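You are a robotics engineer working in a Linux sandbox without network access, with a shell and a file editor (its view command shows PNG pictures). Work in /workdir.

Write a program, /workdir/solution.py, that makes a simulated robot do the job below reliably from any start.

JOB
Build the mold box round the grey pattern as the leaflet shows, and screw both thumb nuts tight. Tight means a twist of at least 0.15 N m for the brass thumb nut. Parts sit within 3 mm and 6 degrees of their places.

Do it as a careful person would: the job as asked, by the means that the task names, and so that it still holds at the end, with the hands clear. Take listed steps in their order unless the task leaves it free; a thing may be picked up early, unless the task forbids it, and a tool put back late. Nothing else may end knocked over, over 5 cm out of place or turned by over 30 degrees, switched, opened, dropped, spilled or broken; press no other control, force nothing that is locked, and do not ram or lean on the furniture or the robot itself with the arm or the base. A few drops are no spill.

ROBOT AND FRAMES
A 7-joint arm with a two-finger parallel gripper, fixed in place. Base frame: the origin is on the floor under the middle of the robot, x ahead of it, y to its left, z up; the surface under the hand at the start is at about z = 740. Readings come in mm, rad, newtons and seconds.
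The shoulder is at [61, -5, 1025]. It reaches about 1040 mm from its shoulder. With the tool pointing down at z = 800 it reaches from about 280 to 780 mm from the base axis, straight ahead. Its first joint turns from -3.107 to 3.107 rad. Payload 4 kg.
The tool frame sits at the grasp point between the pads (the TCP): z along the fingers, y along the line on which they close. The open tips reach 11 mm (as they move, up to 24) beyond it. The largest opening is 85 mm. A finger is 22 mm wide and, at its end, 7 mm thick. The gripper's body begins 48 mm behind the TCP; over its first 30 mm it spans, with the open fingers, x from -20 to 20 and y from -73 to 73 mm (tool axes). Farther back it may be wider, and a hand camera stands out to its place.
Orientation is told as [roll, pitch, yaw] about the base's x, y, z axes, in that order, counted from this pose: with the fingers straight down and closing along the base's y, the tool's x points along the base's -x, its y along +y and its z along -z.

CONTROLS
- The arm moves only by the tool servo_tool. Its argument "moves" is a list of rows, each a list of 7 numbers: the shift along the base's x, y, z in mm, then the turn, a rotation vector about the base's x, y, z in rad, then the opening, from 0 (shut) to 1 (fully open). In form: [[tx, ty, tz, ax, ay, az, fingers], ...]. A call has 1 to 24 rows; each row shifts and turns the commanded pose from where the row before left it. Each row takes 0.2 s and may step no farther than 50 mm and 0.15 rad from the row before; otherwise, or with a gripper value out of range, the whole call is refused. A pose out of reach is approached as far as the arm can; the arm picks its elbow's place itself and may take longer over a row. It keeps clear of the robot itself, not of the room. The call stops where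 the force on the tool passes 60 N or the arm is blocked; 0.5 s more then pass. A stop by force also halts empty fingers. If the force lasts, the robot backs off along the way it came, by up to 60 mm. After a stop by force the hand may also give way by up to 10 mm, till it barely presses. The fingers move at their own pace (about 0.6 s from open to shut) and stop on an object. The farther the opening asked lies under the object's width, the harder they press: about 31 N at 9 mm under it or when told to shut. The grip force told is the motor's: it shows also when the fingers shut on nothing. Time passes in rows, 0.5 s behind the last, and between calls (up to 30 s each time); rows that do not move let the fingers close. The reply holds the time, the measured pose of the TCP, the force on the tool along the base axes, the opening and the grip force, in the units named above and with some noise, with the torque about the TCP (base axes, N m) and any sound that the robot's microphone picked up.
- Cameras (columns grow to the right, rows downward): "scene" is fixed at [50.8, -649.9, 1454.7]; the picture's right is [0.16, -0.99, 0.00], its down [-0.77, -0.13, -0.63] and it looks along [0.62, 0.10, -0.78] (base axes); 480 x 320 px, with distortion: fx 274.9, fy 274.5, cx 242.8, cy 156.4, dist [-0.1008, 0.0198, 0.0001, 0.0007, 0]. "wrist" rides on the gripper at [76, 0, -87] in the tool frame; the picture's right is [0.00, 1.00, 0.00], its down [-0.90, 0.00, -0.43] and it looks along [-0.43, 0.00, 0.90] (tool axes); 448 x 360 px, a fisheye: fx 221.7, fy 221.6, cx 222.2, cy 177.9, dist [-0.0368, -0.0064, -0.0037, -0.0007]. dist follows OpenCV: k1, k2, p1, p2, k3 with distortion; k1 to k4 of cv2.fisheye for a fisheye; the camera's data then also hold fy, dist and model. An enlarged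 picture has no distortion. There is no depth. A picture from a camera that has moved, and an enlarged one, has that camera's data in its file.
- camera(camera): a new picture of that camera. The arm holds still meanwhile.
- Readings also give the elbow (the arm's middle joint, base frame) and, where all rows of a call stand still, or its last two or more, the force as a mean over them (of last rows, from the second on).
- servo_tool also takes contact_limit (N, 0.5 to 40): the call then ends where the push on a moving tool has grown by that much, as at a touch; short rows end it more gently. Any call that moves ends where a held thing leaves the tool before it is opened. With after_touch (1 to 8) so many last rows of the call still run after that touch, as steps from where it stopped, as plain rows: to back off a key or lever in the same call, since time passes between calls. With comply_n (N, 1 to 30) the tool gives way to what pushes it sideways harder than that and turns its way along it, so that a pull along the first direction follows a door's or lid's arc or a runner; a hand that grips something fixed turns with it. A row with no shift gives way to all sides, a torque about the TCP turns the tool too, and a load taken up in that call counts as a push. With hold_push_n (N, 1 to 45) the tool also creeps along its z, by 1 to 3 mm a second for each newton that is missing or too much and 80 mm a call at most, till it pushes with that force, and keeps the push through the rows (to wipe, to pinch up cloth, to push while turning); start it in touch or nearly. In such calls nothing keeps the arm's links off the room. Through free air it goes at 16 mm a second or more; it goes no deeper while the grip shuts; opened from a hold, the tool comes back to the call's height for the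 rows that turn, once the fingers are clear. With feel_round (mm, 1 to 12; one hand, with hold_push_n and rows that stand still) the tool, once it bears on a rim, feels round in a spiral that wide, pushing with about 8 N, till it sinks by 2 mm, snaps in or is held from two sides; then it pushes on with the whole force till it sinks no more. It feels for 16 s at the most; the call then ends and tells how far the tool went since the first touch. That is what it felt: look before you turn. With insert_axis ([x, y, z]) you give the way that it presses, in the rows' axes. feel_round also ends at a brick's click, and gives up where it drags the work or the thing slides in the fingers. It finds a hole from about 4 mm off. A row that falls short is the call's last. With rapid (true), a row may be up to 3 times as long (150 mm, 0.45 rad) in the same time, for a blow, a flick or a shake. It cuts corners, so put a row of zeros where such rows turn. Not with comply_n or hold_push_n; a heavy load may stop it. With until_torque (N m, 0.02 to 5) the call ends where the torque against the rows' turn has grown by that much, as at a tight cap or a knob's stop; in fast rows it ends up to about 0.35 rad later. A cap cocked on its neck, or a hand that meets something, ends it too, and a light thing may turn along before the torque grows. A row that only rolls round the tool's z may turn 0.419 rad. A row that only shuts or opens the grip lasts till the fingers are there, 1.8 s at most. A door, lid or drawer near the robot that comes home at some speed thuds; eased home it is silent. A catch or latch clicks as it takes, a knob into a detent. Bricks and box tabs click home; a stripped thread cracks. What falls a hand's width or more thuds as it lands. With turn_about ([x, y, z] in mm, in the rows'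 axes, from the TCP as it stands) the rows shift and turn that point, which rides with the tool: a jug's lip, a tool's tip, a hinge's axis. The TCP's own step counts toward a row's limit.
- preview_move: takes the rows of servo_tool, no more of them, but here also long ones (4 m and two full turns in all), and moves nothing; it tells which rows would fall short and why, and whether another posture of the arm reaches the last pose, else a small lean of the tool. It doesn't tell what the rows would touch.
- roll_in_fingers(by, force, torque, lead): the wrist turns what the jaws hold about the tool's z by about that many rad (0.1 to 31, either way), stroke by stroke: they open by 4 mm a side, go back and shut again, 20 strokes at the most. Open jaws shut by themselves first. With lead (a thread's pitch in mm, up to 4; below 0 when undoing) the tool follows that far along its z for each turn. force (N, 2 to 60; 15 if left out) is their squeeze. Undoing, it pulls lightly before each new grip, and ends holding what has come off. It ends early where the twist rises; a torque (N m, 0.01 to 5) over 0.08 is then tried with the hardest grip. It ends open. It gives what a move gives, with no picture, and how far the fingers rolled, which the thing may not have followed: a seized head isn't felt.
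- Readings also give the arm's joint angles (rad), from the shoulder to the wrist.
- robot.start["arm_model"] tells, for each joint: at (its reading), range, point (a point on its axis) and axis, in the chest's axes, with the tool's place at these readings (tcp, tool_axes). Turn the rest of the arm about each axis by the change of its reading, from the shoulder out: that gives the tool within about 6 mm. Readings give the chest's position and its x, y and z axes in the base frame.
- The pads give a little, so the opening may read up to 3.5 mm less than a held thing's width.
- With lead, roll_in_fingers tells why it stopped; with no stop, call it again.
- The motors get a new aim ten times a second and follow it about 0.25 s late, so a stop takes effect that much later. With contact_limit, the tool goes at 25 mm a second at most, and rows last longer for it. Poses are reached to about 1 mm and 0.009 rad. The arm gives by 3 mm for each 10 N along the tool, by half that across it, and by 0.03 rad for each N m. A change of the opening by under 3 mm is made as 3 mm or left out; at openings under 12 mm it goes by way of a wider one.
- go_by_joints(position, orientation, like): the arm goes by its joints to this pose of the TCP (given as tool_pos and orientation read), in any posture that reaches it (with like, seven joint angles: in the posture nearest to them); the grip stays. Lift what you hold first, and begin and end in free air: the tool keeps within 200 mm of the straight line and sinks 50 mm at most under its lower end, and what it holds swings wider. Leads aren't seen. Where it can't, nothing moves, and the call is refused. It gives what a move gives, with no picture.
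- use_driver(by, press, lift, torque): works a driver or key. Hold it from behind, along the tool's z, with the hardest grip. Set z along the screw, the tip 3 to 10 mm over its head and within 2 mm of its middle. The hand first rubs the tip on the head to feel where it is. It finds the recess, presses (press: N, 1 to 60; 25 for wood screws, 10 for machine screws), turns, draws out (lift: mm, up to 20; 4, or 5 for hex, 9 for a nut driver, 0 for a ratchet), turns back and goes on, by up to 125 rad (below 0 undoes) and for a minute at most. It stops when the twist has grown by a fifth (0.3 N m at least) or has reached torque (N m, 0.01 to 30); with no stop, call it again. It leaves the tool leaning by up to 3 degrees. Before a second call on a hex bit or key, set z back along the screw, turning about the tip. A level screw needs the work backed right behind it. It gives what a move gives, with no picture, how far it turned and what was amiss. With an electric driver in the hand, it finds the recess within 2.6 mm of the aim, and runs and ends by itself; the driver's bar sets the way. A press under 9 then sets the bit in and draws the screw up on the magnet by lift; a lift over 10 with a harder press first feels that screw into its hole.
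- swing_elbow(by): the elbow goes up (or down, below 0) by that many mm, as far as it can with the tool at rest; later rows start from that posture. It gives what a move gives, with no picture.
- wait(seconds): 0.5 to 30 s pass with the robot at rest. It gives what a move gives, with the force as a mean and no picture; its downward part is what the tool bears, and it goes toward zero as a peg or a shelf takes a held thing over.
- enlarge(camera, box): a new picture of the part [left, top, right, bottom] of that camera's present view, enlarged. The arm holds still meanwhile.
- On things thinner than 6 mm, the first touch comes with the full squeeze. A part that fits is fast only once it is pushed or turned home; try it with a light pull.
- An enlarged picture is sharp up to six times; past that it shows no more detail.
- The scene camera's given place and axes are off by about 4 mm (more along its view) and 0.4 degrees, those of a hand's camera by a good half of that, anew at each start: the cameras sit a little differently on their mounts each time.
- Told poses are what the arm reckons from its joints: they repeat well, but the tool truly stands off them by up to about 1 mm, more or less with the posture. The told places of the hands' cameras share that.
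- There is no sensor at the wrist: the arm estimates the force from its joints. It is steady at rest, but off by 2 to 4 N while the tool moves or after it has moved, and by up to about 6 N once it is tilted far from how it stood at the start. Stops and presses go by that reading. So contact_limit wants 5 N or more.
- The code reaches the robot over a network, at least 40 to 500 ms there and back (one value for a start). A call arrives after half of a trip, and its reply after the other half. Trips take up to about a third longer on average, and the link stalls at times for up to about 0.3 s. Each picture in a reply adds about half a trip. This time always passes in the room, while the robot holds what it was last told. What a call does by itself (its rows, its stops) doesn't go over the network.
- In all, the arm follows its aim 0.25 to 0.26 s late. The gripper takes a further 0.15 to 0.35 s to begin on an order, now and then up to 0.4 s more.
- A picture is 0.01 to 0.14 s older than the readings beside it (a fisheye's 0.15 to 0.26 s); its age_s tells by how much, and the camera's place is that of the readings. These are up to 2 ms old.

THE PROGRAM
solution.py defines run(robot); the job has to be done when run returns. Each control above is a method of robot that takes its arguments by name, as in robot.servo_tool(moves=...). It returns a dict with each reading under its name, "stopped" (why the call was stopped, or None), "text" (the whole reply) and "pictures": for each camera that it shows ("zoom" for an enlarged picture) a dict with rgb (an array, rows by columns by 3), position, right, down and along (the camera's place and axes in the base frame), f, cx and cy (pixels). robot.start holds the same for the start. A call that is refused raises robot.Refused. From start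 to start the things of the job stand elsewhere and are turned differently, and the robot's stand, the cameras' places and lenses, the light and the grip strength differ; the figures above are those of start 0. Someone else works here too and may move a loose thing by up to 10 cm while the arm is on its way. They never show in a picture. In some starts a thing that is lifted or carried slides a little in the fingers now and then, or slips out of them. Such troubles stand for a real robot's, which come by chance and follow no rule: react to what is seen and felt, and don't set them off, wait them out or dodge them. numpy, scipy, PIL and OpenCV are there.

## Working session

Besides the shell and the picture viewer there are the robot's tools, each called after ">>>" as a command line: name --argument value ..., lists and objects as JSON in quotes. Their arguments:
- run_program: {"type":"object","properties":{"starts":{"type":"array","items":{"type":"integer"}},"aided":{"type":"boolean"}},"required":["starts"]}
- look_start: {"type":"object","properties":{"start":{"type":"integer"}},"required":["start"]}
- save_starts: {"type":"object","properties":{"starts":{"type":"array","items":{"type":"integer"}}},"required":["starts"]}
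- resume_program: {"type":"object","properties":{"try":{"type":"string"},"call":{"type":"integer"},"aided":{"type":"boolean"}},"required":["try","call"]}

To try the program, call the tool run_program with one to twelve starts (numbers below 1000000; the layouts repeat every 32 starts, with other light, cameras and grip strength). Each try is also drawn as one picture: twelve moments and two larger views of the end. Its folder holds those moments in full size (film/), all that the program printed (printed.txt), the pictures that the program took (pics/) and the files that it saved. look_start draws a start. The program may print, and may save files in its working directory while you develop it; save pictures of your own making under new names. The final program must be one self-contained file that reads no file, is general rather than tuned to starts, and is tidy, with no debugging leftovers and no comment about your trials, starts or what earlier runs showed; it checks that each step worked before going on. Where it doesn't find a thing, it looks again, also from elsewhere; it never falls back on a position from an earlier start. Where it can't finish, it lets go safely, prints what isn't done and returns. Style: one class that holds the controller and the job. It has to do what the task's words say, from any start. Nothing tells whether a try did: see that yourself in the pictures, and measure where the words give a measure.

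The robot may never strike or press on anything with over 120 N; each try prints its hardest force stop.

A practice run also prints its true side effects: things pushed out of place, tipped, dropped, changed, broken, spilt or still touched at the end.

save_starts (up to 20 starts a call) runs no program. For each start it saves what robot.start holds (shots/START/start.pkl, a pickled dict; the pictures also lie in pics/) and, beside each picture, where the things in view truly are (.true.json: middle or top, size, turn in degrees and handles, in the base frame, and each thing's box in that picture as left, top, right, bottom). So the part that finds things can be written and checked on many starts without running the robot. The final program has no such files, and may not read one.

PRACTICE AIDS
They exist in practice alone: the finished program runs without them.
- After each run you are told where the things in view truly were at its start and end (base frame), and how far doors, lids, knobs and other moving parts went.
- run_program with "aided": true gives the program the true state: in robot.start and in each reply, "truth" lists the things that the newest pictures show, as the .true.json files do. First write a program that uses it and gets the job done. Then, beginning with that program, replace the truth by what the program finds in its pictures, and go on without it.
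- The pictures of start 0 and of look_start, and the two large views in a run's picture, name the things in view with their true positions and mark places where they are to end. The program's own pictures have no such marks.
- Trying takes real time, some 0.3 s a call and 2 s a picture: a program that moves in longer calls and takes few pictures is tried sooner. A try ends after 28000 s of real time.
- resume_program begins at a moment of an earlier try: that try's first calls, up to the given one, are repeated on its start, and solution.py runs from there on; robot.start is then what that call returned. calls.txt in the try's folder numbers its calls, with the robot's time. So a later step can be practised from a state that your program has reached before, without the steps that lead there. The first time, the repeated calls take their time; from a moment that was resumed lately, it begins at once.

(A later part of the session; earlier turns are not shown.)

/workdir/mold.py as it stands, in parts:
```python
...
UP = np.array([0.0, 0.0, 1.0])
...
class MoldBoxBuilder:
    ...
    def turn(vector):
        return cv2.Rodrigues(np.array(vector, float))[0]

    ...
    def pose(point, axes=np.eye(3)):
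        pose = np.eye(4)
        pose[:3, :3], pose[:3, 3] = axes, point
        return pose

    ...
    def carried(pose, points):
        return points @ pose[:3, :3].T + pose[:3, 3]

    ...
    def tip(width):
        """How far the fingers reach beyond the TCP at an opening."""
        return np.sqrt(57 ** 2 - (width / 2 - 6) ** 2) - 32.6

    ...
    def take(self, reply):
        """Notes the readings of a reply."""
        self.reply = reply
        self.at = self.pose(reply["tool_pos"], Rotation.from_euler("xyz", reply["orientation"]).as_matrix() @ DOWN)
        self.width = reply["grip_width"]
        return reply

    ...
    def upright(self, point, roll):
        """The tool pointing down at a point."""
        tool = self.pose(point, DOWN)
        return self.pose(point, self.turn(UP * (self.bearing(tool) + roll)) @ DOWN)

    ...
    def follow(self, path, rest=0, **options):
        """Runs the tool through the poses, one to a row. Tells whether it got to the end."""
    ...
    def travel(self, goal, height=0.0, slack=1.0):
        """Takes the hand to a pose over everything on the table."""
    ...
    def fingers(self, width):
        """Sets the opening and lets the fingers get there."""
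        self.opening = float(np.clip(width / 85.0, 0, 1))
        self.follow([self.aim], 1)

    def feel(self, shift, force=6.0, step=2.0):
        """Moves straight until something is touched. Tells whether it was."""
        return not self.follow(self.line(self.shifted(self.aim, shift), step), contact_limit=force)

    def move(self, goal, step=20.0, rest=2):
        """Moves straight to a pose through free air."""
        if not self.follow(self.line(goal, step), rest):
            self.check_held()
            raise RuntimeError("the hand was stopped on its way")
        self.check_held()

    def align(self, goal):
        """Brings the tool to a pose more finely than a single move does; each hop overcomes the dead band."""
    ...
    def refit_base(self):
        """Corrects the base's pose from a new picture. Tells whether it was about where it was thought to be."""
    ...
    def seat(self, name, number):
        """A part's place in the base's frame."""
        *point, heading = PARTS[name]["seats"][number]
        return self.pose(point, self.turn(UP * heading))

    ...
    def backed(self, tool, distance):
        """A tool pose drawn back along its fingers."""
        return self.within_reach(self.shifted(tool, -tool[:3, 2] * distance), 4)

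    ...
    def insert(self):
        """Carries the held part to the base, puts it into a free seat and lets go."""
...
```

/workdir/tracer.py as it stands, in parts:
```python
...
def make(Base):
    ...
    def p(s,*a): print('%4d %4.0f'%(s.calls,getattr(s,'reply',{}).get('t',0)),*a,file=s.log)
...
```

```bash
cd /workdir && sed -n '/^  97 /,/^ 16[0-9] /p' runs/014_start0/log.txt | cut -c1-175 | head -5; awk '$1>=98 && $1<=165' runs/014_start0/log.txt | cut -c1-175; echo; awk '$1>=23 && $1<=62' runs/014_start1/log.txt | cut -c1-175;
```

```text
 101  212 picked w 5.3 [ 0.2  0.  27.6] t179.9 y-0.0
 105  222 grip 34 [ 0.23 -0.19 26.76] ax [-2.  0.] 0.77 ERR [ 0.38 -0.04 -1.04] y-0.1 tilt 0
 106  222 base 35 [ 465.18 -507.58] 44.99 0.83 ERR [-0.42  0.17  0.13] y-0.0 tilt 0
 109  230 grip 36 [ 0.2  -0.21 24.26] ax [-1.  1.] 0.75 ERR [ 0.01  0.02 -3.44] y-0.1 tilt 0
 110  230 base 37 [ 465.36 -507.61] 45.02 0.77 ERR [-0.53  0.03  0.13] y0.0 tilt 0
 118  243 align 4 [ 0.07 -0.38  0.28] 4.2 mrad roll 1.68 str -41
 118  243 goal [ 492.23 -534.22  807.12]
 119  243   stop touch [492.7, -534.7, 810.8] [1.3, 1.2, 2.2]
 120  245   <servo_tool> ['the tool went since the first touch: [-3.2, 2.4, -0.1]', 'stopped in row 2: it sank and bears again, or is held from two sides; the commanded pose i
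 121  254   stop touch [489.7, -533.2, 810.7] [0.1, 0.8, 1.0]
 122  255   <servo_tool> ['the tool went since the first touch: [0.0, 1.6, -0.2]', 'stopped in row 2: it sank and bears again, or is held from two sides; the commanded pose is
 123  266   stop touch [490.0, -531.7, 810.4] [0.2, 0.0, 1.1]
 123  268 lower True [-2.23  2.52  3.28]
 125  271 === build blue wall 23:30:09
 128  274 base 39 [ 465.07 -507.45] 44.96 0.71 ERR [-0.49 -0.25  0.12] y-0.0 tilt 0
 130  278 examine blue wall [38, 40] onbase [  0.1 -29.   11.6] t14.3 y0.3 0.54 ERR [-3.42  2.09 -5.55] y0.3 tilt 17 1s
 130  278 plan 0.49 [ 480.2 -522.   807.7] t165.7 y-134.7 roll 1.69 str -135 5 18 True grip [ 0.  -0.  32.3] t180.0 y180.0 0.1s
 132  282 !!! While trying to put in blue wall 2: the blue wall is no longer where it was.
 132  282 recover
 134  286 === build blue wall 23:30:22
 137  289 base 43 [ 465.2  -507.51] 44.97 0.71 ERR [-0.4  -0.35  0.13] y-0.0 tilt 0
 139  292 examine blue wall [42, 44] onbase [  0.6 -32.2  16.7] t16.9 y-0.1 0.78 ERR [-0.62  0.13 -0.41] y-0.2 tilt 17 1s
 139  292 plan 0.30 [ 481.7 -523.3  812.5] t163.1 y-135.2 roll 1.69 str -147 5 18 True grip [-0.  -0.  32.3] t180.0 y180.0 0.1s
 145  306 picked w 4.8 [ 1.2  0.  33.3] t180.0 y-180.0
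 148  310 grip 46 [ 0.97 -0.19 32.46] ax [-0. -1.] 0.77 ERR [-0.35 -0.41  0.36] y-0.0 tilt 0
 149  310 base 47 [ 465.4  -507.39] 44.96 0.81 ERR [-0.72  0.15  0.13] y-0.0 tilt 0
 152  318 grip 48 [ 0.91 -0.14 32.16] ax [-1.  0.] 0.76 ERR [0.37 0.02 0.36] y-0.2 tilt 0
 153  318 base 49 [ 465.37 -507.53] 45.01 0.80 ERR [-0.6   0.07  0.13] y0.0 tilt 0
 159  328 align 3 [ 0.12 -0.03 -0.53] 2.2 mrad roll 1.68 str -40
 159  328 goal [ 492.78 -533.67  815.03]
 160  328   stop touch [493.2, -534.1, 815.2] [1.7, 1.4, 3.5]
 160  331 lower True [ 0.42 -0.43  0.17]
 162  334 === build blue wall 23:31:12
 165  337 base 51 [ 465.12 -507.45] 44.96 0.75 ERR [-0.49 -0.3   0.13] y-0.0 tilt 0

  24   53 survey {'pattern': [[572, -270], [267, -406], [4, -312]], 'blue wall': [[601, -303], [643, -352]], 'orange wall': [[330, -609], [373, -565]], 'bar': [[340, -683], [3
  24   53 === build pattern 23:26:17
  28   88 examine pattern [11, 12] [ 570.7 -269.5  757.5] t0.0 y55.2 0.79 ERR [-0.31 -0.52  0.46] y0.2 tilt 0 1s
  28   88 plan 0.06 [ 570.7 -269.5  776.9] t180.0 y-64.8 roll 2.50 str -155 48.5 61.5 True grip [ 0.   0.  19.4] t180.0 y-120.0 0.1s
  34  101 picked w 48.8 [-2.4 -0.  19.5] t179.8 y-119.8
  37  107 grip 14 [-2.85 -0.11 19.23] ax [-15.   3.] 0.80 ERR [-0.26 -0.16  0.13] y-0.0 tilt 0
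  38  107 base 15 [ 437.77 -452.41] 65.98 0.78 ERR [ 0.2   0.43 -0.06] y-0.0 tilt 0
  41  116 grip 16 [-2.56 -0.14 18.92] ax [-23.   3.] 0.77 ERR [ 0.15  0.16 -0.63] y-0.1 tilt 1
  42  116 base 17 [ 437.66 -452.08] 65.94 0.73 ERR [-0.14  0.32 -0.06] y-0.1 tilt 0
  50  131 align 4 [-0.16  0.15  0.17] 5.0 mrad roll 3.08 str -131
  50  131 goal [ 439.36 -454.55  787.93]
  51  131   stop touch [439.2, -454.8, 789.6] [-2.6, 3.8, 4.1]
  52  133   <servo_tool> ['the tool went since the first touch: [-4.9, 2.8, -0.2]'] [434.7, -452.1, 789.2]
  53  151   stop touch [434.9, -452.2, 789.3] [-4.1, 0.2, 1.6]
  53  153 lower True [-4.46  2.35  1.37]
  55  156 === build pattern 23:27:52
  58  158 base 19 [ 432.85 -450.28] 66.24 0.73 ERR [ 0.1   0.3  -0.07] y0.2 tilt 0
  60  164 examine pattern [18, 20] onbase [-0.  -0.4  5.9] t0.9 y1.9 0.81 ERR [ 0.16 -0.46  1.97] y0.1 tilt 0 0s
  60  164 === build blue wall 23:27:58
```

```bash
cd /workdir && awk '$1>=163 && $1<=228' runs/014_start1/log.txt | cut -c1-175; echo; awk '$1>=92 && $1<=130' runs/014_start2/log.txt | cut -c1-175;
```

```text
 163  381 examine orange wall [48, 50] onbase [41.  -0.1 18.3] t0.1 y89.8 0.77 ERR [0.44 0.12 0.39] y0.1 tilt 0 1s
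 163  381 === build orange wall 23:31:33
 167  391 examine orange wall [51, 52] [ 373.3 -564.9  771.3] t0.0 y135.1 0.77 ERR [ 0.29 -0.88  0.29] y0.1 tilt 0 2s
 167  391 plan 0.07 [ 373.3 -564.9  803.6] t180.0 y-44.9 roll 3.42 str -83 5 18 True grip [ 0.   0.  32.3] t180.0 y-180.0 0.0s
 174  408 picked w 4.8 [-0.7  0.  31.6] t179.8 y-180.0
 177  412 grip 54 [-0.71 -0.14 30.73] ax [ 3. -2.] 0.54 ERR [-0.23 -0.01 -1.57] y0.3 tilt 0
 178  412 base 55 [ 432.88 -450.19] 66.32 0.79 ERR [-0.03  0.22 -0.07] y0.3 tilt 0
 181  420 grip 56 [-0.6  -0.11 30.55] ax [ 2. -2.] 0.60 ERR [ 0.52 -0.27 -0.85] y0.2 tilt 0
 182  420 base 57 [ 432.79 -450.19] 66.30 0.78 ERR [-0.11  0.26 -0.07] y0.3 tilt 0
 190  435 align 4 [-0.24  0.11  0.19] 4.1 mrad roll 3.67 str -114
 190  435 goal [ 416.74 -488.11  813.61]
 191  435   stop touch [416.6, -488.3, 820.1] [-0.6, 2.1, 4.6]
 192  441   <servo_tool> ['the tool went since the first touch: [0.0, 1.3, -0.1]'] [417.0, -487.2, 819.9]
 193  459   stop touch [416.7, -487.3, 820.0] [-2.8, -1.0, 1.2]
 194  460   <servo_tool> ['the tool went since the first touch: [-0.4, -0.7, -0.1]'] [416.3, -487.9, 819.9]
 195  478   stop touch [416.2, -487.5, 820.0] [-1.0, -1.2, 0.3]
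 195  480 lower False [-0.54  0.61  6.39]
 198  485 grip 58 [-0.63 -0.1  35.4 ] ax [ 2. -6.] 0.60 ERR [ 0.61 -0.34 -1.2 ] y0.4 tilt 1
 199  485 base 59 [ 432.85 -449.8 ] 66.10 0.77 ERR [-0.22 -0.12 -0.06] y0.1 tilt 0
 202  493 grip 60 [-0.56 -0.1  35.36] ax [ 2. -8.] 0.70 ERR [ 0.54 -0.39 -0.85] y0.4 tilt 1
 203  493 base 61 [ 432.6  -449.69] 66.12 0.77 ERR [-0.49 -0.13 -0.06] y0.1 tilt 0
 211  508 align 4 [-0.7  -0.3   0.28] 2.5 mrad roll 3.67 str -112
 211  508 goal [ 416.3  -487.7   818.42]
 213  514   stop touch [415.9, -488.4, 820.2] [0.7, 1.1, 2.0]
 214  516   <servo_tool> ['the tool went since the first touch: [-1.5, 1.9, 0.8]', 'stopped in row 2: it sank and bears again, or is held from two sides; the commanded pose is
 215  524   stop touch [415.1, -487.0, 820.6] [-1.9, -2.3, 1.3]
 216  526   <servo_tool> ['the tool went since the first touch: [1.1, -0.1, -0.5]'] [416.4, -487.0, 819.8]
 217  544   stop touch [416.5, -486.9, 820.2] [-2.0, -0.9, 3.6]
 217  545 lower True [0.2  0.8  1.78]
 219  549 === build orange wall 23:35:56
 222  552 base 63 [ 432.13 -449.98] 65.85 0.79 ERR [ 0.1   0.07 -0.07] y-0.2 tilt 0
 224  559 examine orange wall [62, 64] onbase [-40.4  -0.2  18.6] t0.1 y89.9 0.81 ERR [-0.23  0.07  0.66] y-0.2 tilt 0 1s
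 224  559 === build bar 23:36:05
 228  568 examine bar [65, 66] [ 340.1 -682.6  754.4] t0.0 y146.5 0.84 ERR [ 0.07 -0.6   0.43] y0.5 tilt 0 1s
 228  568 plan 0.14 [ 339.8 -681.8  775. ] t177.7 y-33.5 roll 3.74 str -8 24 37 True grip [ 0.   0.  20.6] t177.7 y180.0 0.1s

  94  176 examine blue wall [31, 32] [702.1 209.3 770.6] t0.0 y90.2 0.77 ERR [-0.91 -0.75 -0.42] y0.2 tilt 0 1s
  94  176 plan 0.07 [702.1 209.3 798.9] t180.0 y90.2 roll 4.40 str -55 5 18 True grip [-0.  -0.  28.3] t180.0 y0.0 0.0s
 100  187 picked w 4.8 [ 0.9  0.  27.7] t179.9 y-0.0
 103  192 grip 34 [ 1.03  0.07 25.01] ax [-1.  1.] 0.76 ERR [-0.43 -0.03 -1.99] y0.1 tilt 0
 104  192 base 35 [637.34  19.36] 90.14 0.81 ERR [-0.64 -0.66  0.33] y0.1 tilt 0
 107  200 grip 36 [ 1.15  0.12 24.62] ax [-1. -1.] 0.73 ERR [ 0.1  -1.09 -2.57] y0.1 tilt 0
 108  200 base 37 [637.22  19.21] 90.17 0.76 ERR [-0.78 -0.78  0.33] y0.2 tilt 0
 116  212 align 4 [-0.03  0.39  0.11] 3.3 mrad roll 4.69 str -111
 116  212 goal [675.13  18.21 807.29]
 117  212   stop touch [675.6, 18.8, 810.5] [0.4, 0.8, 0.3]
 118  214   <servo_tool> ['the tool went since the first touch: [-2.3, -0.6, -0.2]', 'stopped in row 2: it sank and bears again, or is held from two sides; the commanded pose 
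 119  222   stop touch [673.8, 18.0, 810.0] [0.6, -0.2, 1.3]
 120  223   <servo_tool> ['the tool went since the first touch: [1.0, 1.2, -0.6]'] [674.8, 19.5, 809.5]
 121  241   stop touch [674.8, 19.5, 809.5] [2.8, -0.7, 0.2]
 121  242 lower True [-0.33  1.29  2.21]
 123  245 === build blue wall 23:30:08
 126  248 base 39 [637.2   19.52] 90.13 0.72 ERR [-0.93  0.05  0.34] y0.1 tilt 0
 128  250 examine blue wall [38, 40] onbase [  0.4 -37.2  17.5] t0.1 y0.1 0.73 ERR [-1.56 -0.02 -0.84] y0.2 tilt 0 1s
 128  250 === build orange wall 23:30:17
```

```bash
cd /workdir && cp solution.py dev_solution.py && ls runs/014_start8/state_*cone* && cat > solution.py <<'E'
import sys,glob; sys.path.insert(0,'/workdir')
from mold import *
import tracer
def run(robot):
    f=sorted(glob.glob('/workdir/runs/014_start8/state_*cone.pkl'))[0]
    s=tracer.make(MoldBoxBuilder)(robot,f)
    for number,sign in ((0,-1),(1,1)):
        height = s.built["nut", number][2, 3] + 2.5 - 5 + s.tip(28)
        goal=lambda rise=0: s.upright(s.carried(s.base, np.r_[s.seat("nut", number)[:2, 3], height + rise]), 3.2)
        s.opening=38/85; s.travel(goal(30)); s.refit_base(); s.align(goal(16)); s.feel(-UP*16,8)
        def rd(tag):
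            r=s.robot.wait(seconds=0.5); s.take(r)
            P=s.base@s.built['nut',number]
            v=s.robot.enlarge(camera='wrist',box=[124,120,324,320])
            t=min([t for t in v['truth'] if 'nut' in t['name']],key=lambda t:np.linalg.norm(t['centre']-P[:3,3]))
            b=[t['yaw'] for t in v['truth'] if 'base' in t['name']]
            s.p(tag,'tool yaw %.1f'%np.degrees(r['orientation'][2]),'Tz',r['ft_torque'][2],'nut',t['yaw'],'base',b,'w',r['grip_width'])
        rd('open'); s.fingers(0); rd('shut')
        for k in range(12):
            s.follow([s.pose(s.aim[:3,3],s.turn(UP*sign*0.025)@s.aim[:3,:3])],2); rd('step%d'%k)
        s.fingers(40); rd('opened'); s.move(s.backed(s.aim,25),8,0)
E
```

```text
runs/014_start8/state_327_cone.pkl
runs/014_start8/state_356_cone.pkl
```

>>> resume_program --try "014_start8" --call 327 --aided true

```text
start 8: the program ran to its end; ended at 1021 s after 108 calls; force stops 0; side effects: none; picture: runs/015_start8/film.png
truly, at the start (base frame, mm): grooved mold base middle [430.0, -472.0, 789.0], turned -135.0 degrees; grey hexagon pattern middle [431.0, -288.0, 757.0], turned 57.0 degrees; blue mold wall middle [564.0, -338.0, 771.0], turned -135.0 degrees; orange mold wall middle [338.0, -600.0, 771.0], turned -45.0 degrees; blue mold wall middle [610.0, -384.0, 771.0], turned -135.0 degrees; orange mold wall middle [294.0, -643.0, 771.0], turned -45.0 degrees; black clamp bar middle [515.0, -557.0, 754.0], turned -135.0 degrees; white pouring cone middle [184.0, -614.0, 767.0], turned 2.0 degrees; brass thumb nut middle [299.0, -426.0, 756.0], turned 94.0 degrees; brass thumb nut middle [175.0, -518.0, 754.0], turned -138.0 degrees; small red hexagon middle [702.0, -94.0, 748.0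], turned -135.0 degrees; brown kit box left front ear middle [800.0, 14.0, 741.0], turned to -0.0 degrees (shut 90.0, open 0.0); black packet middle [762.0, -162.0, 749.0], turned -132.0 degrees; brown kit box inner wall middle [839.0, -106.0, 741.0], turned to -0.0 degrees (shut 90.0, open 0.0); brown kit box wall top middle [859.0, -85.0, 741.0], turned to -0.0 degrees (shut 90.0, open 0.0); brown kit box front wall middle [880.0, -65.0, 741.0], turned to -0.0 degrees (shut 90.0, open 0.0)
truly, at the end (base frame, mm): grooved mold base middle [429.0, -473.0, 789.0], turned -135.0 degrees; grey hexagon pattern middle [430.0, -473.0, 769.0], turned 45.0 degrees; blue mold wall middle [403.0, -446.0, 783.0], turned 45.0 degrees; orange mold wall middle [459.0, -444.0, 783.0], turned -45.0 degrees; blue mold wall middle [456.0, -499.0, 783.0], turned 45.0 degrees; orange mold wall middle [401.0, -502.0, 783.0], turned -45.0 degrees; black clamp bar middle [430.0, -473.0, 810.0], turned -135.0 degrees; white pouring cone middle [184.0, -614.0, 767.0], turned 2.0 degrees; brass thumb nut middle [481.0, -422.0, 822.0], turned 109.0 degrees; brass thumb nut middle [378.0, -523.0, 822.0], turned 66.0 degrees; brown project board middle [451.0, -494.0, 750.0], turned -135.0 degrees; leaflet middle [647.0, -695.0, 873.0], turned -134.0 degrees
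truly, parts that move: brown kit box left front ear turns from 90 (shut) to 0 (open) degrees: -0 at the start, -0 to -0 on the way, -0 at the end; brown kit box inner wall turns from 90 (shut) to 0 (open) degrees: -0 at the start, -0 to -0 on the way, -0 at the end; brown kit box wall top turns from 90 (shut) to 0 (open) degrees: -0 at the start, -0 to -0 on the way, -0 at the end; brown kit box front wall turns from 90 (shut) to 0 (open) degrees: -0 at the start, -0 to -0 on the way, -0 at the end
```

```bash
cd /workdir && cp dev_solution.py solution.py; grep -E "tool yaw" runs/015_start8/log.txt | cut -c1-120
```

```text
  13  922 open tool yaw 138.1 Tz -0.15 nut 113.0 base [-135.0] w 38.1
  16  926 shut tool yaw 138.0 Tz -0.03 nut 113.0 base [-135.0] w 28.2
  19  928 step0 tool yaw 136.8 Tz -0.03 nut 113.0 base [-135.0] w 27.5
  22  932 step1 tool yaw 135.2 Tz 0.04 nut 113.0 base [-135.0] w 27.5
  25  934 step2 tool yaw 133.8 Tz -0.02 nut 113.0 base [-135.0] w 27.5
  28  937 step3 tool yaw 132.6 Tz -0.18 nut 113.0 base [-135.0] w 27.5
  31  940 step4 tool yaw 131.1 Tz -0.12 nut 113.0 base [-135.0] w 27.2
  34  943 step5 tool yaw 129.5 Tz -0.39 nut 113.0 base [-135.0] w 27.2
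  37  946 step6 tool yaw 128.2 Tz -0.25 nut 113.0 base [-135.0] w 26.9
  40  949 step7 tool yaw 126.8 Tz 0.01 nut 112.0 base [-135.0] w 27.2
  43  952 step8 tool yaw 125.5 Tz 0.14 nut 112.0 base [-135.0] w 27.2
  46  955 step9 tool yaw 124.2 Tz 0.32 nut 111.0 base [-135.0] w 27.2
  49  958 step10 tool yaw 122.7 Tz 0.25 nut 110.0 base [-135.0] w 27.2
  52  961 step11 tool yaw 121.4 Tz 0.01 nut 109.0 base [-135.0] w 27.2
  55  964 opened tool yaw 120.9 Tz -0.09 nut 109.0 base [-135.0] w 40.3
  65  977 open tool yaw 124.6 Tz -0.1 nut 54.0 base [-135.0] w 37.1
  68  980 shut tool yaw 124.9 Tz 0.33 nut 54.0 base [-135.0] w 27.2
  71  983 step0 tool yaw 125.9 Tz 0.06 nut 54.0 base [-135.0] w 27.2
  74  986 step1 tool yaw 127.5 Tz -0.12 nut 54.0 base [-135.0] w 27.2
  77  989 step2 tool yaw 128.9 Tz -0.35 nut 54.0 base [-135.0] w 26.9
  80  992 step3 tool yaw 130.3 Tz -0.26 nut 55.0 base [-135.0] w 26.9
  83  995 step4 tool yaw 131.8 Tz -0.13 nut 56.0 base [-135.0] w 27.2
  86  998 step5 tool yaw 133.2 Tz -0.15 nut 58.0 base [-135.0] w 27.2
  89 1000 step6 tool yaw 134.6 Tz 0.15 nut 59.0 base [-135.0] w 27.2
  92 1004 step7 tool yaw 136.2 Tz -0.36 nut 61.0 base [-135.0] w 27.2
  95 1006 step8 tool yaw 137.3 Tz 0.07 nut 62.0 base [-135.0] w 27.2
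  98 1009 step9 tool yaw 138.8 Tz 0.11 nut 63.0 base [-135.0] w 27.2
 101 1012 step10 tool yaw 140.5 Tz -0.2 nut 65.0 base [-135.0] w 27.2
 104 1015 step11 tool yaw 141.7 Tz -0.1 nut 66.0 base [-135.0] w 27.2
 107 1018 opened tool yaw 141.7 Tz 0.0 nut 66.0 base [-135.0] w 40.0
```

```bash
cd /workdir && grep -h roll_in runs/014*/log.txt | cut -c30-150 | sed 's/stopped: the twist at the wrist rose to the torque asked for/TW/' | paste - - - | cut -c1-260 | head -12; cat > solution.py <<'E'
import sys,glob; sys.path.insert(0,'/workdir')
from mold import *
import tracer
def run(robot):
    f=sorted(glob.glob('/workdir/runs/014_start8/state_*cone.pkl'))[0]
    s=tracer.make(MoldBoxBuilder)(robot,f)
    for number in (0,1):
        height = s.built["nut", number][2, 3] + 2.5 - 5 + s.tip(28)
        goal=lambda rise=0: s.upright(s.carried(s.base, np.r_[s.seat("nut", number)[:2, 3], height + rise]), 4.6)
        s.opening=38/85; s.travel(goal(30)); s.refit_base(); s.align(goal(16)); s.feel(-UP*16,8)
        def rd(tag,pic):
            r=s.reply; extra=''
            if pic:
                P=s.base@s.built['nut',number]
                v=s.robot.enlarge(camera='wrist',box=[124,120,324,320])
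                t=min([t for t in v['truth'] if 'nut' in t['name']],key=lambda t:np.linalg.norm(t['centre']-P[:3,3]))
                extra='nut %s base %s'%(t['yaw'],[t['yaw'] for t in v['truth'] if 'base' in t['name']])
            s.p(tag,number,'%.1f'%np.degrees(r['orientation'][2]),r['ft_torque'][2],extra,[l for l in r['text'].split('\n') if 'sound' in l or 'heard' in l or 'crack' in l])
        for k in range(30):
            s.follow([s.pose(s.aim[:3,3],s.turn(-UP*0.02)@s.aim[:3,:3])],0); rd('FREE',k==29)
        s.fingers(0)
        for k in range(70):
            s.follow([s.pose(s.aim[:3,3],s.turn(-UP*0.02)@s.aim[:3,:3])],0); rd('GRIP',k%10==9)
        s.fingers(40); s.move(s.backed(s.aim,25),8,0)
E
```

```text
 ['fingers rolled: 16.93', 'strokes: 6'] [516.3, -456.6, 848.2]	 ['fingers rolled: 15.708', 'strokes: 6'] [516.1, -456.5, 846.6]	 ['fingers rolled: 5.411', 'strokes: 4', 'TW'] [517.1, -455.1, 
 ['fingers rolled: 16.93', 'strokes: 6'] [414.7, -558.6, 847.3]	 ['fingers rolled: 15.708', 'strokes: 6'] [413.9, -558.1, 845.3]	 ['fingers rolled: 5.166', 'strokes: 4', 'TW'] [414.5, -557.6, 
 ['fingers rolled: 17.279', 'strokes: 6'] [461.9, -384.3, 848.1]	 ['fingers rolled: 12.566', 'strokes: 5'] [462.0, -384.5, 845.9]	 ['fingers rolled: 7.854', 'strokes: 5', 'TW'] [461.6, -384.0, 
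 ['fingers rolled: 17.104', 'strokes: 6'] [402.2, -515.5, 847.7]	 ['fingers rolled: 12.566', 'strokes: 5'] [402.5, -515.2, 845.8]	 ['fingers rolled: 7.854', 'strokes: 5', 'TW'] [402.3, -515.0, 
 ['fingers rolled: 17.104', 'strokes: 6'] [637.1, 90.7, 848.9]	 ['fingers rolled: 15.708', 'strokes: 6'] [637.8, 91.6, 847.8]	 ['fingers rolled: 4.73', 'strokes: 4', 'TW'] [637.0, 91.7, 848
 ['fingers rolled: 17.104', 'strokes: 6'] [637.6, -52.6, 848.1]	 ['fingers rolled: 15.708', 'strokes: 6'] [637.3, -52.0, 846.4]	 ['fingers rolled: 5.166', 'strokes: 4', 'TW'] [636.7, -50.5, 8
 ['fingers rolled: 16.755', 'strokes: 6'] [-2.0, -637.7, 849.0]	 ['fingers rolled: 15.882', 'strokes: 6'] [-2.2, -637.1, 846.6]	 ['fingers rolled: 5.166', 'strokes: 4', 'TW'] [-2.0, -638.1, 8
 ['fingers rolled: 16.93', 'strokes: 6'] [141.7, -638.6, 848.5]	 ['fingers rolled: 15.708', 'strokes: 6'] [142.0, -638.1, 847.2]	 ['fingers rolled: 5.166', 'strokes: 4', 'TW'] [142.0, -638.2, 
 ['fingers rolled: 17.104', 'strokes: 6'] [480.7, -421.2, 847.8]	 ['fingers rolled: 15.708', 'strokes: 6'] [481.0, -421.7, 847.5]	 ['fingers rolled: 5.166', 'strokes: 4', 'TW'] [480.3, -420.9, 
 ['fingers rolled: 17.104', 'strokes: 6'] [378.3, -522.6, 848.6]	 ['fingers rolled: 15.708', 'strokes: 6'] [378.1, -522.4, 846.4]	 ['fingers rolled: 4.712', 'strokes: 4', 'TW'] [378.3, -523.3, 
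```

>>> resume_program --try "014_start8" --call 327 --aided true

```text
start 8: the program ran to its end; ended at 1138 s after 238 calls; force stops 0; side effects: none; picture: runs/016_start8/film.png
truly, at the start (base frame, mm): grooved mold base middle [430.0, -472.0, 789.0], turned -135.0 degrees; grey hexagon pattern middle [431.0, -288.0, 757.0], turned 57.0 degrees; blue mold wall middle [564.0, -338.0, 771.0], turned -135.0 degrees; orange mold wall middle [338.0, -600.0, 771.0], turned -45.0 degrees; blue mold wall middle [610.0, -384.0, 771.0], turned -135.0 degrees; orange mold wall middle [294.0, -643.0, 771.0], turned -45.0 degrees; black clamp bar middle [515.0, -557.0, 754.0], turned -135.0 degrees; white pouring cone middle [184.0, -614.0, 767.0], turned 2.0 degrees; brass thumb nut middle [299.0, -426.0, 756.0], turned 94.0 degrees; brass thumb nut middle [175.0, -518.0, 754.0], turned -138.0 degrees; small red hexagon middle [702.0, -94.0, 748.0], turned -135.0 degrees; brown kit box left front ear middle [800.0, 14.0, 741.0], turned to -0.0 degrees (shut 90.0, open 0.0); black packet middle [762.0, -162.0, 749.0], turned -132.0 degrees; brown kit box inner wall middle [839.0, -106.0, 741.0], turned to -0.0 degrees (shut 90.0, open 0.0); brown kit box wall top middle [859.0, -85.0, 741.0], turned to -0.0 degrees (shut 90.0, open 0.0); brown kit box front wall middle [880.0, -65.0, 741.0], turned to -0.0 degrees (shut 90.0, open 0.0)
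truly, at the end (base frame, mm): grooved mold base middle [429.0, -472.0, 789.0], turned -136.0 degrees; grey hexagon pattern middle [430.0, -472.0, 769.0], turned 44.0 degrees; blue mold wall middle [403.0, -445.0, 783.0], turned 44.0 degrees; orange mold wall middle [459.0, -444.0, 783.0], turned -46.0 degrees; blue mold wall middle [456.0, -499.0, 783.0], turned 44.0 degrees; orange mold wall middle [400.0, -501.0, 783.0], turned -46.0 degrees; black clamp bar middle [430.0, -472.0, 810.0], turned -136.0 degrees; white pouring cone middle [184.0, -614.0, 767.0], turned 2.0 degrees; brass thumb nut middle [481.0, -422.0, 822.0], turned 93.0 degrees; brass thumb nut middle [377.0, -522.0, 822.0], turned 38.0 degrees; brown project board middle [451.0, -494.0, 750.0], turned -135.0 degrees; leaflet middle [647.0, -695.0, 873.0], turned -134.0 degrees
truly, parts that move: brown kit box left front ear turns from 90 (shut) to 0 (open) degrees: -0 at the start, -0 to -0 on the way, -0 at the end; brown kit box inner wall turns from 90 (shut) to 0 (open) degrees: -0 at the start, -0 to -0 on the way, -0 at the end; brown kit box wall top turns from 90 (shut) to 0 (open) degrees: -0 at the start, -0 to -0 on the way, -0 at the end; brown kit box front wall turns from 90 (shut) to 0 (open) degrees: -0 at the start, -0 to -0 on the way, -0 at the end
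```

```bash
cd /workdir && cp dev_solution.py solution.py; python - <<'E'
import numpy as np,glob
L=[l.split() for l in open(sorted(glob.glob('runs/016*'))[0]+'/log.txt') if ' FREE ' in l or ' GRIP ' in l]
for n in '01':
    F=[l for l in L if l[2]=='FREE' and l[3]==n]; G=[l for l in L if l[2]=='GRIP' and l[3]==n]
    t=np.array([float(l[5]) for l in F]); print('free',t.mean().round(3),t.std().round(3),F[-1][4],F[-1][6:])
    for k in range(0,70,10):
        t=np.array([float(l[5]) for l in G[k:k+10]]); print('  grip',t.mean().round(3),t.std().round(3),G[k+9][4],G[k+9][6:])
E
```

```text
free -0.101 0.089 -176.2 ['nut', '113.0', 'base', '[-135.0]', '[]']
  grip 0.319 0.083 173.2 ['nut', '104.0', 'base', '[-135.0]', '[]']
  grip 0.234 0.107 161.2 ['nut', '101.0', 'base', '[-135.0]', '[]']
  grip -0.029 0.098 149.4 ['nut', '101.0', 'base', '[-135.0]', '[]']
  grip 0.197 0.169 138.9 ['nut', '99.0', 'base', '[-135.0]', '[]']
  grip 0.275 0.109 127.0 ['nut', '96.0', 'base', '[-135.0]', '[]']
  grip 0.03 0.118 115.0 ['nut', '96.0', 'base', '[-135.0]', '[]']
  grip 0.221 0.117 104.3 ['nut', '94.0', 'base', '[-135.0]', '[]']
free -0.153 0.082 170.4 ['nut', '54.0', 'base', '[-135.0]', '[]']
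  grip 0.031 0.065 159.1 ['nut', '53.0', 'base', '[-136.0]', '[]']
  grip 0.255 0.108 148.1 ['nut', '47.0', 'base', '[-136.0]', '[]']
  grip 0.299 0.095 136.4 ['nut', '43.0', 'base', '[-136.0]', '[]']
  grip 0.116 0.086 124.7 ['nut', '43.0', 'base', '[-136.0]', '[]']
  grip 0.073 0.147 113.6 ['nut', '41.0', 'base', '[-136.0]', '[]']
  grip 0.161 0.115 102.0 ['nut', '38.0', 'base', '[-136.0]', '[]']
  grip 0.096 0.082 89.8 ['nut', '38.0', 'base', '[-136.0]', '[]']
```

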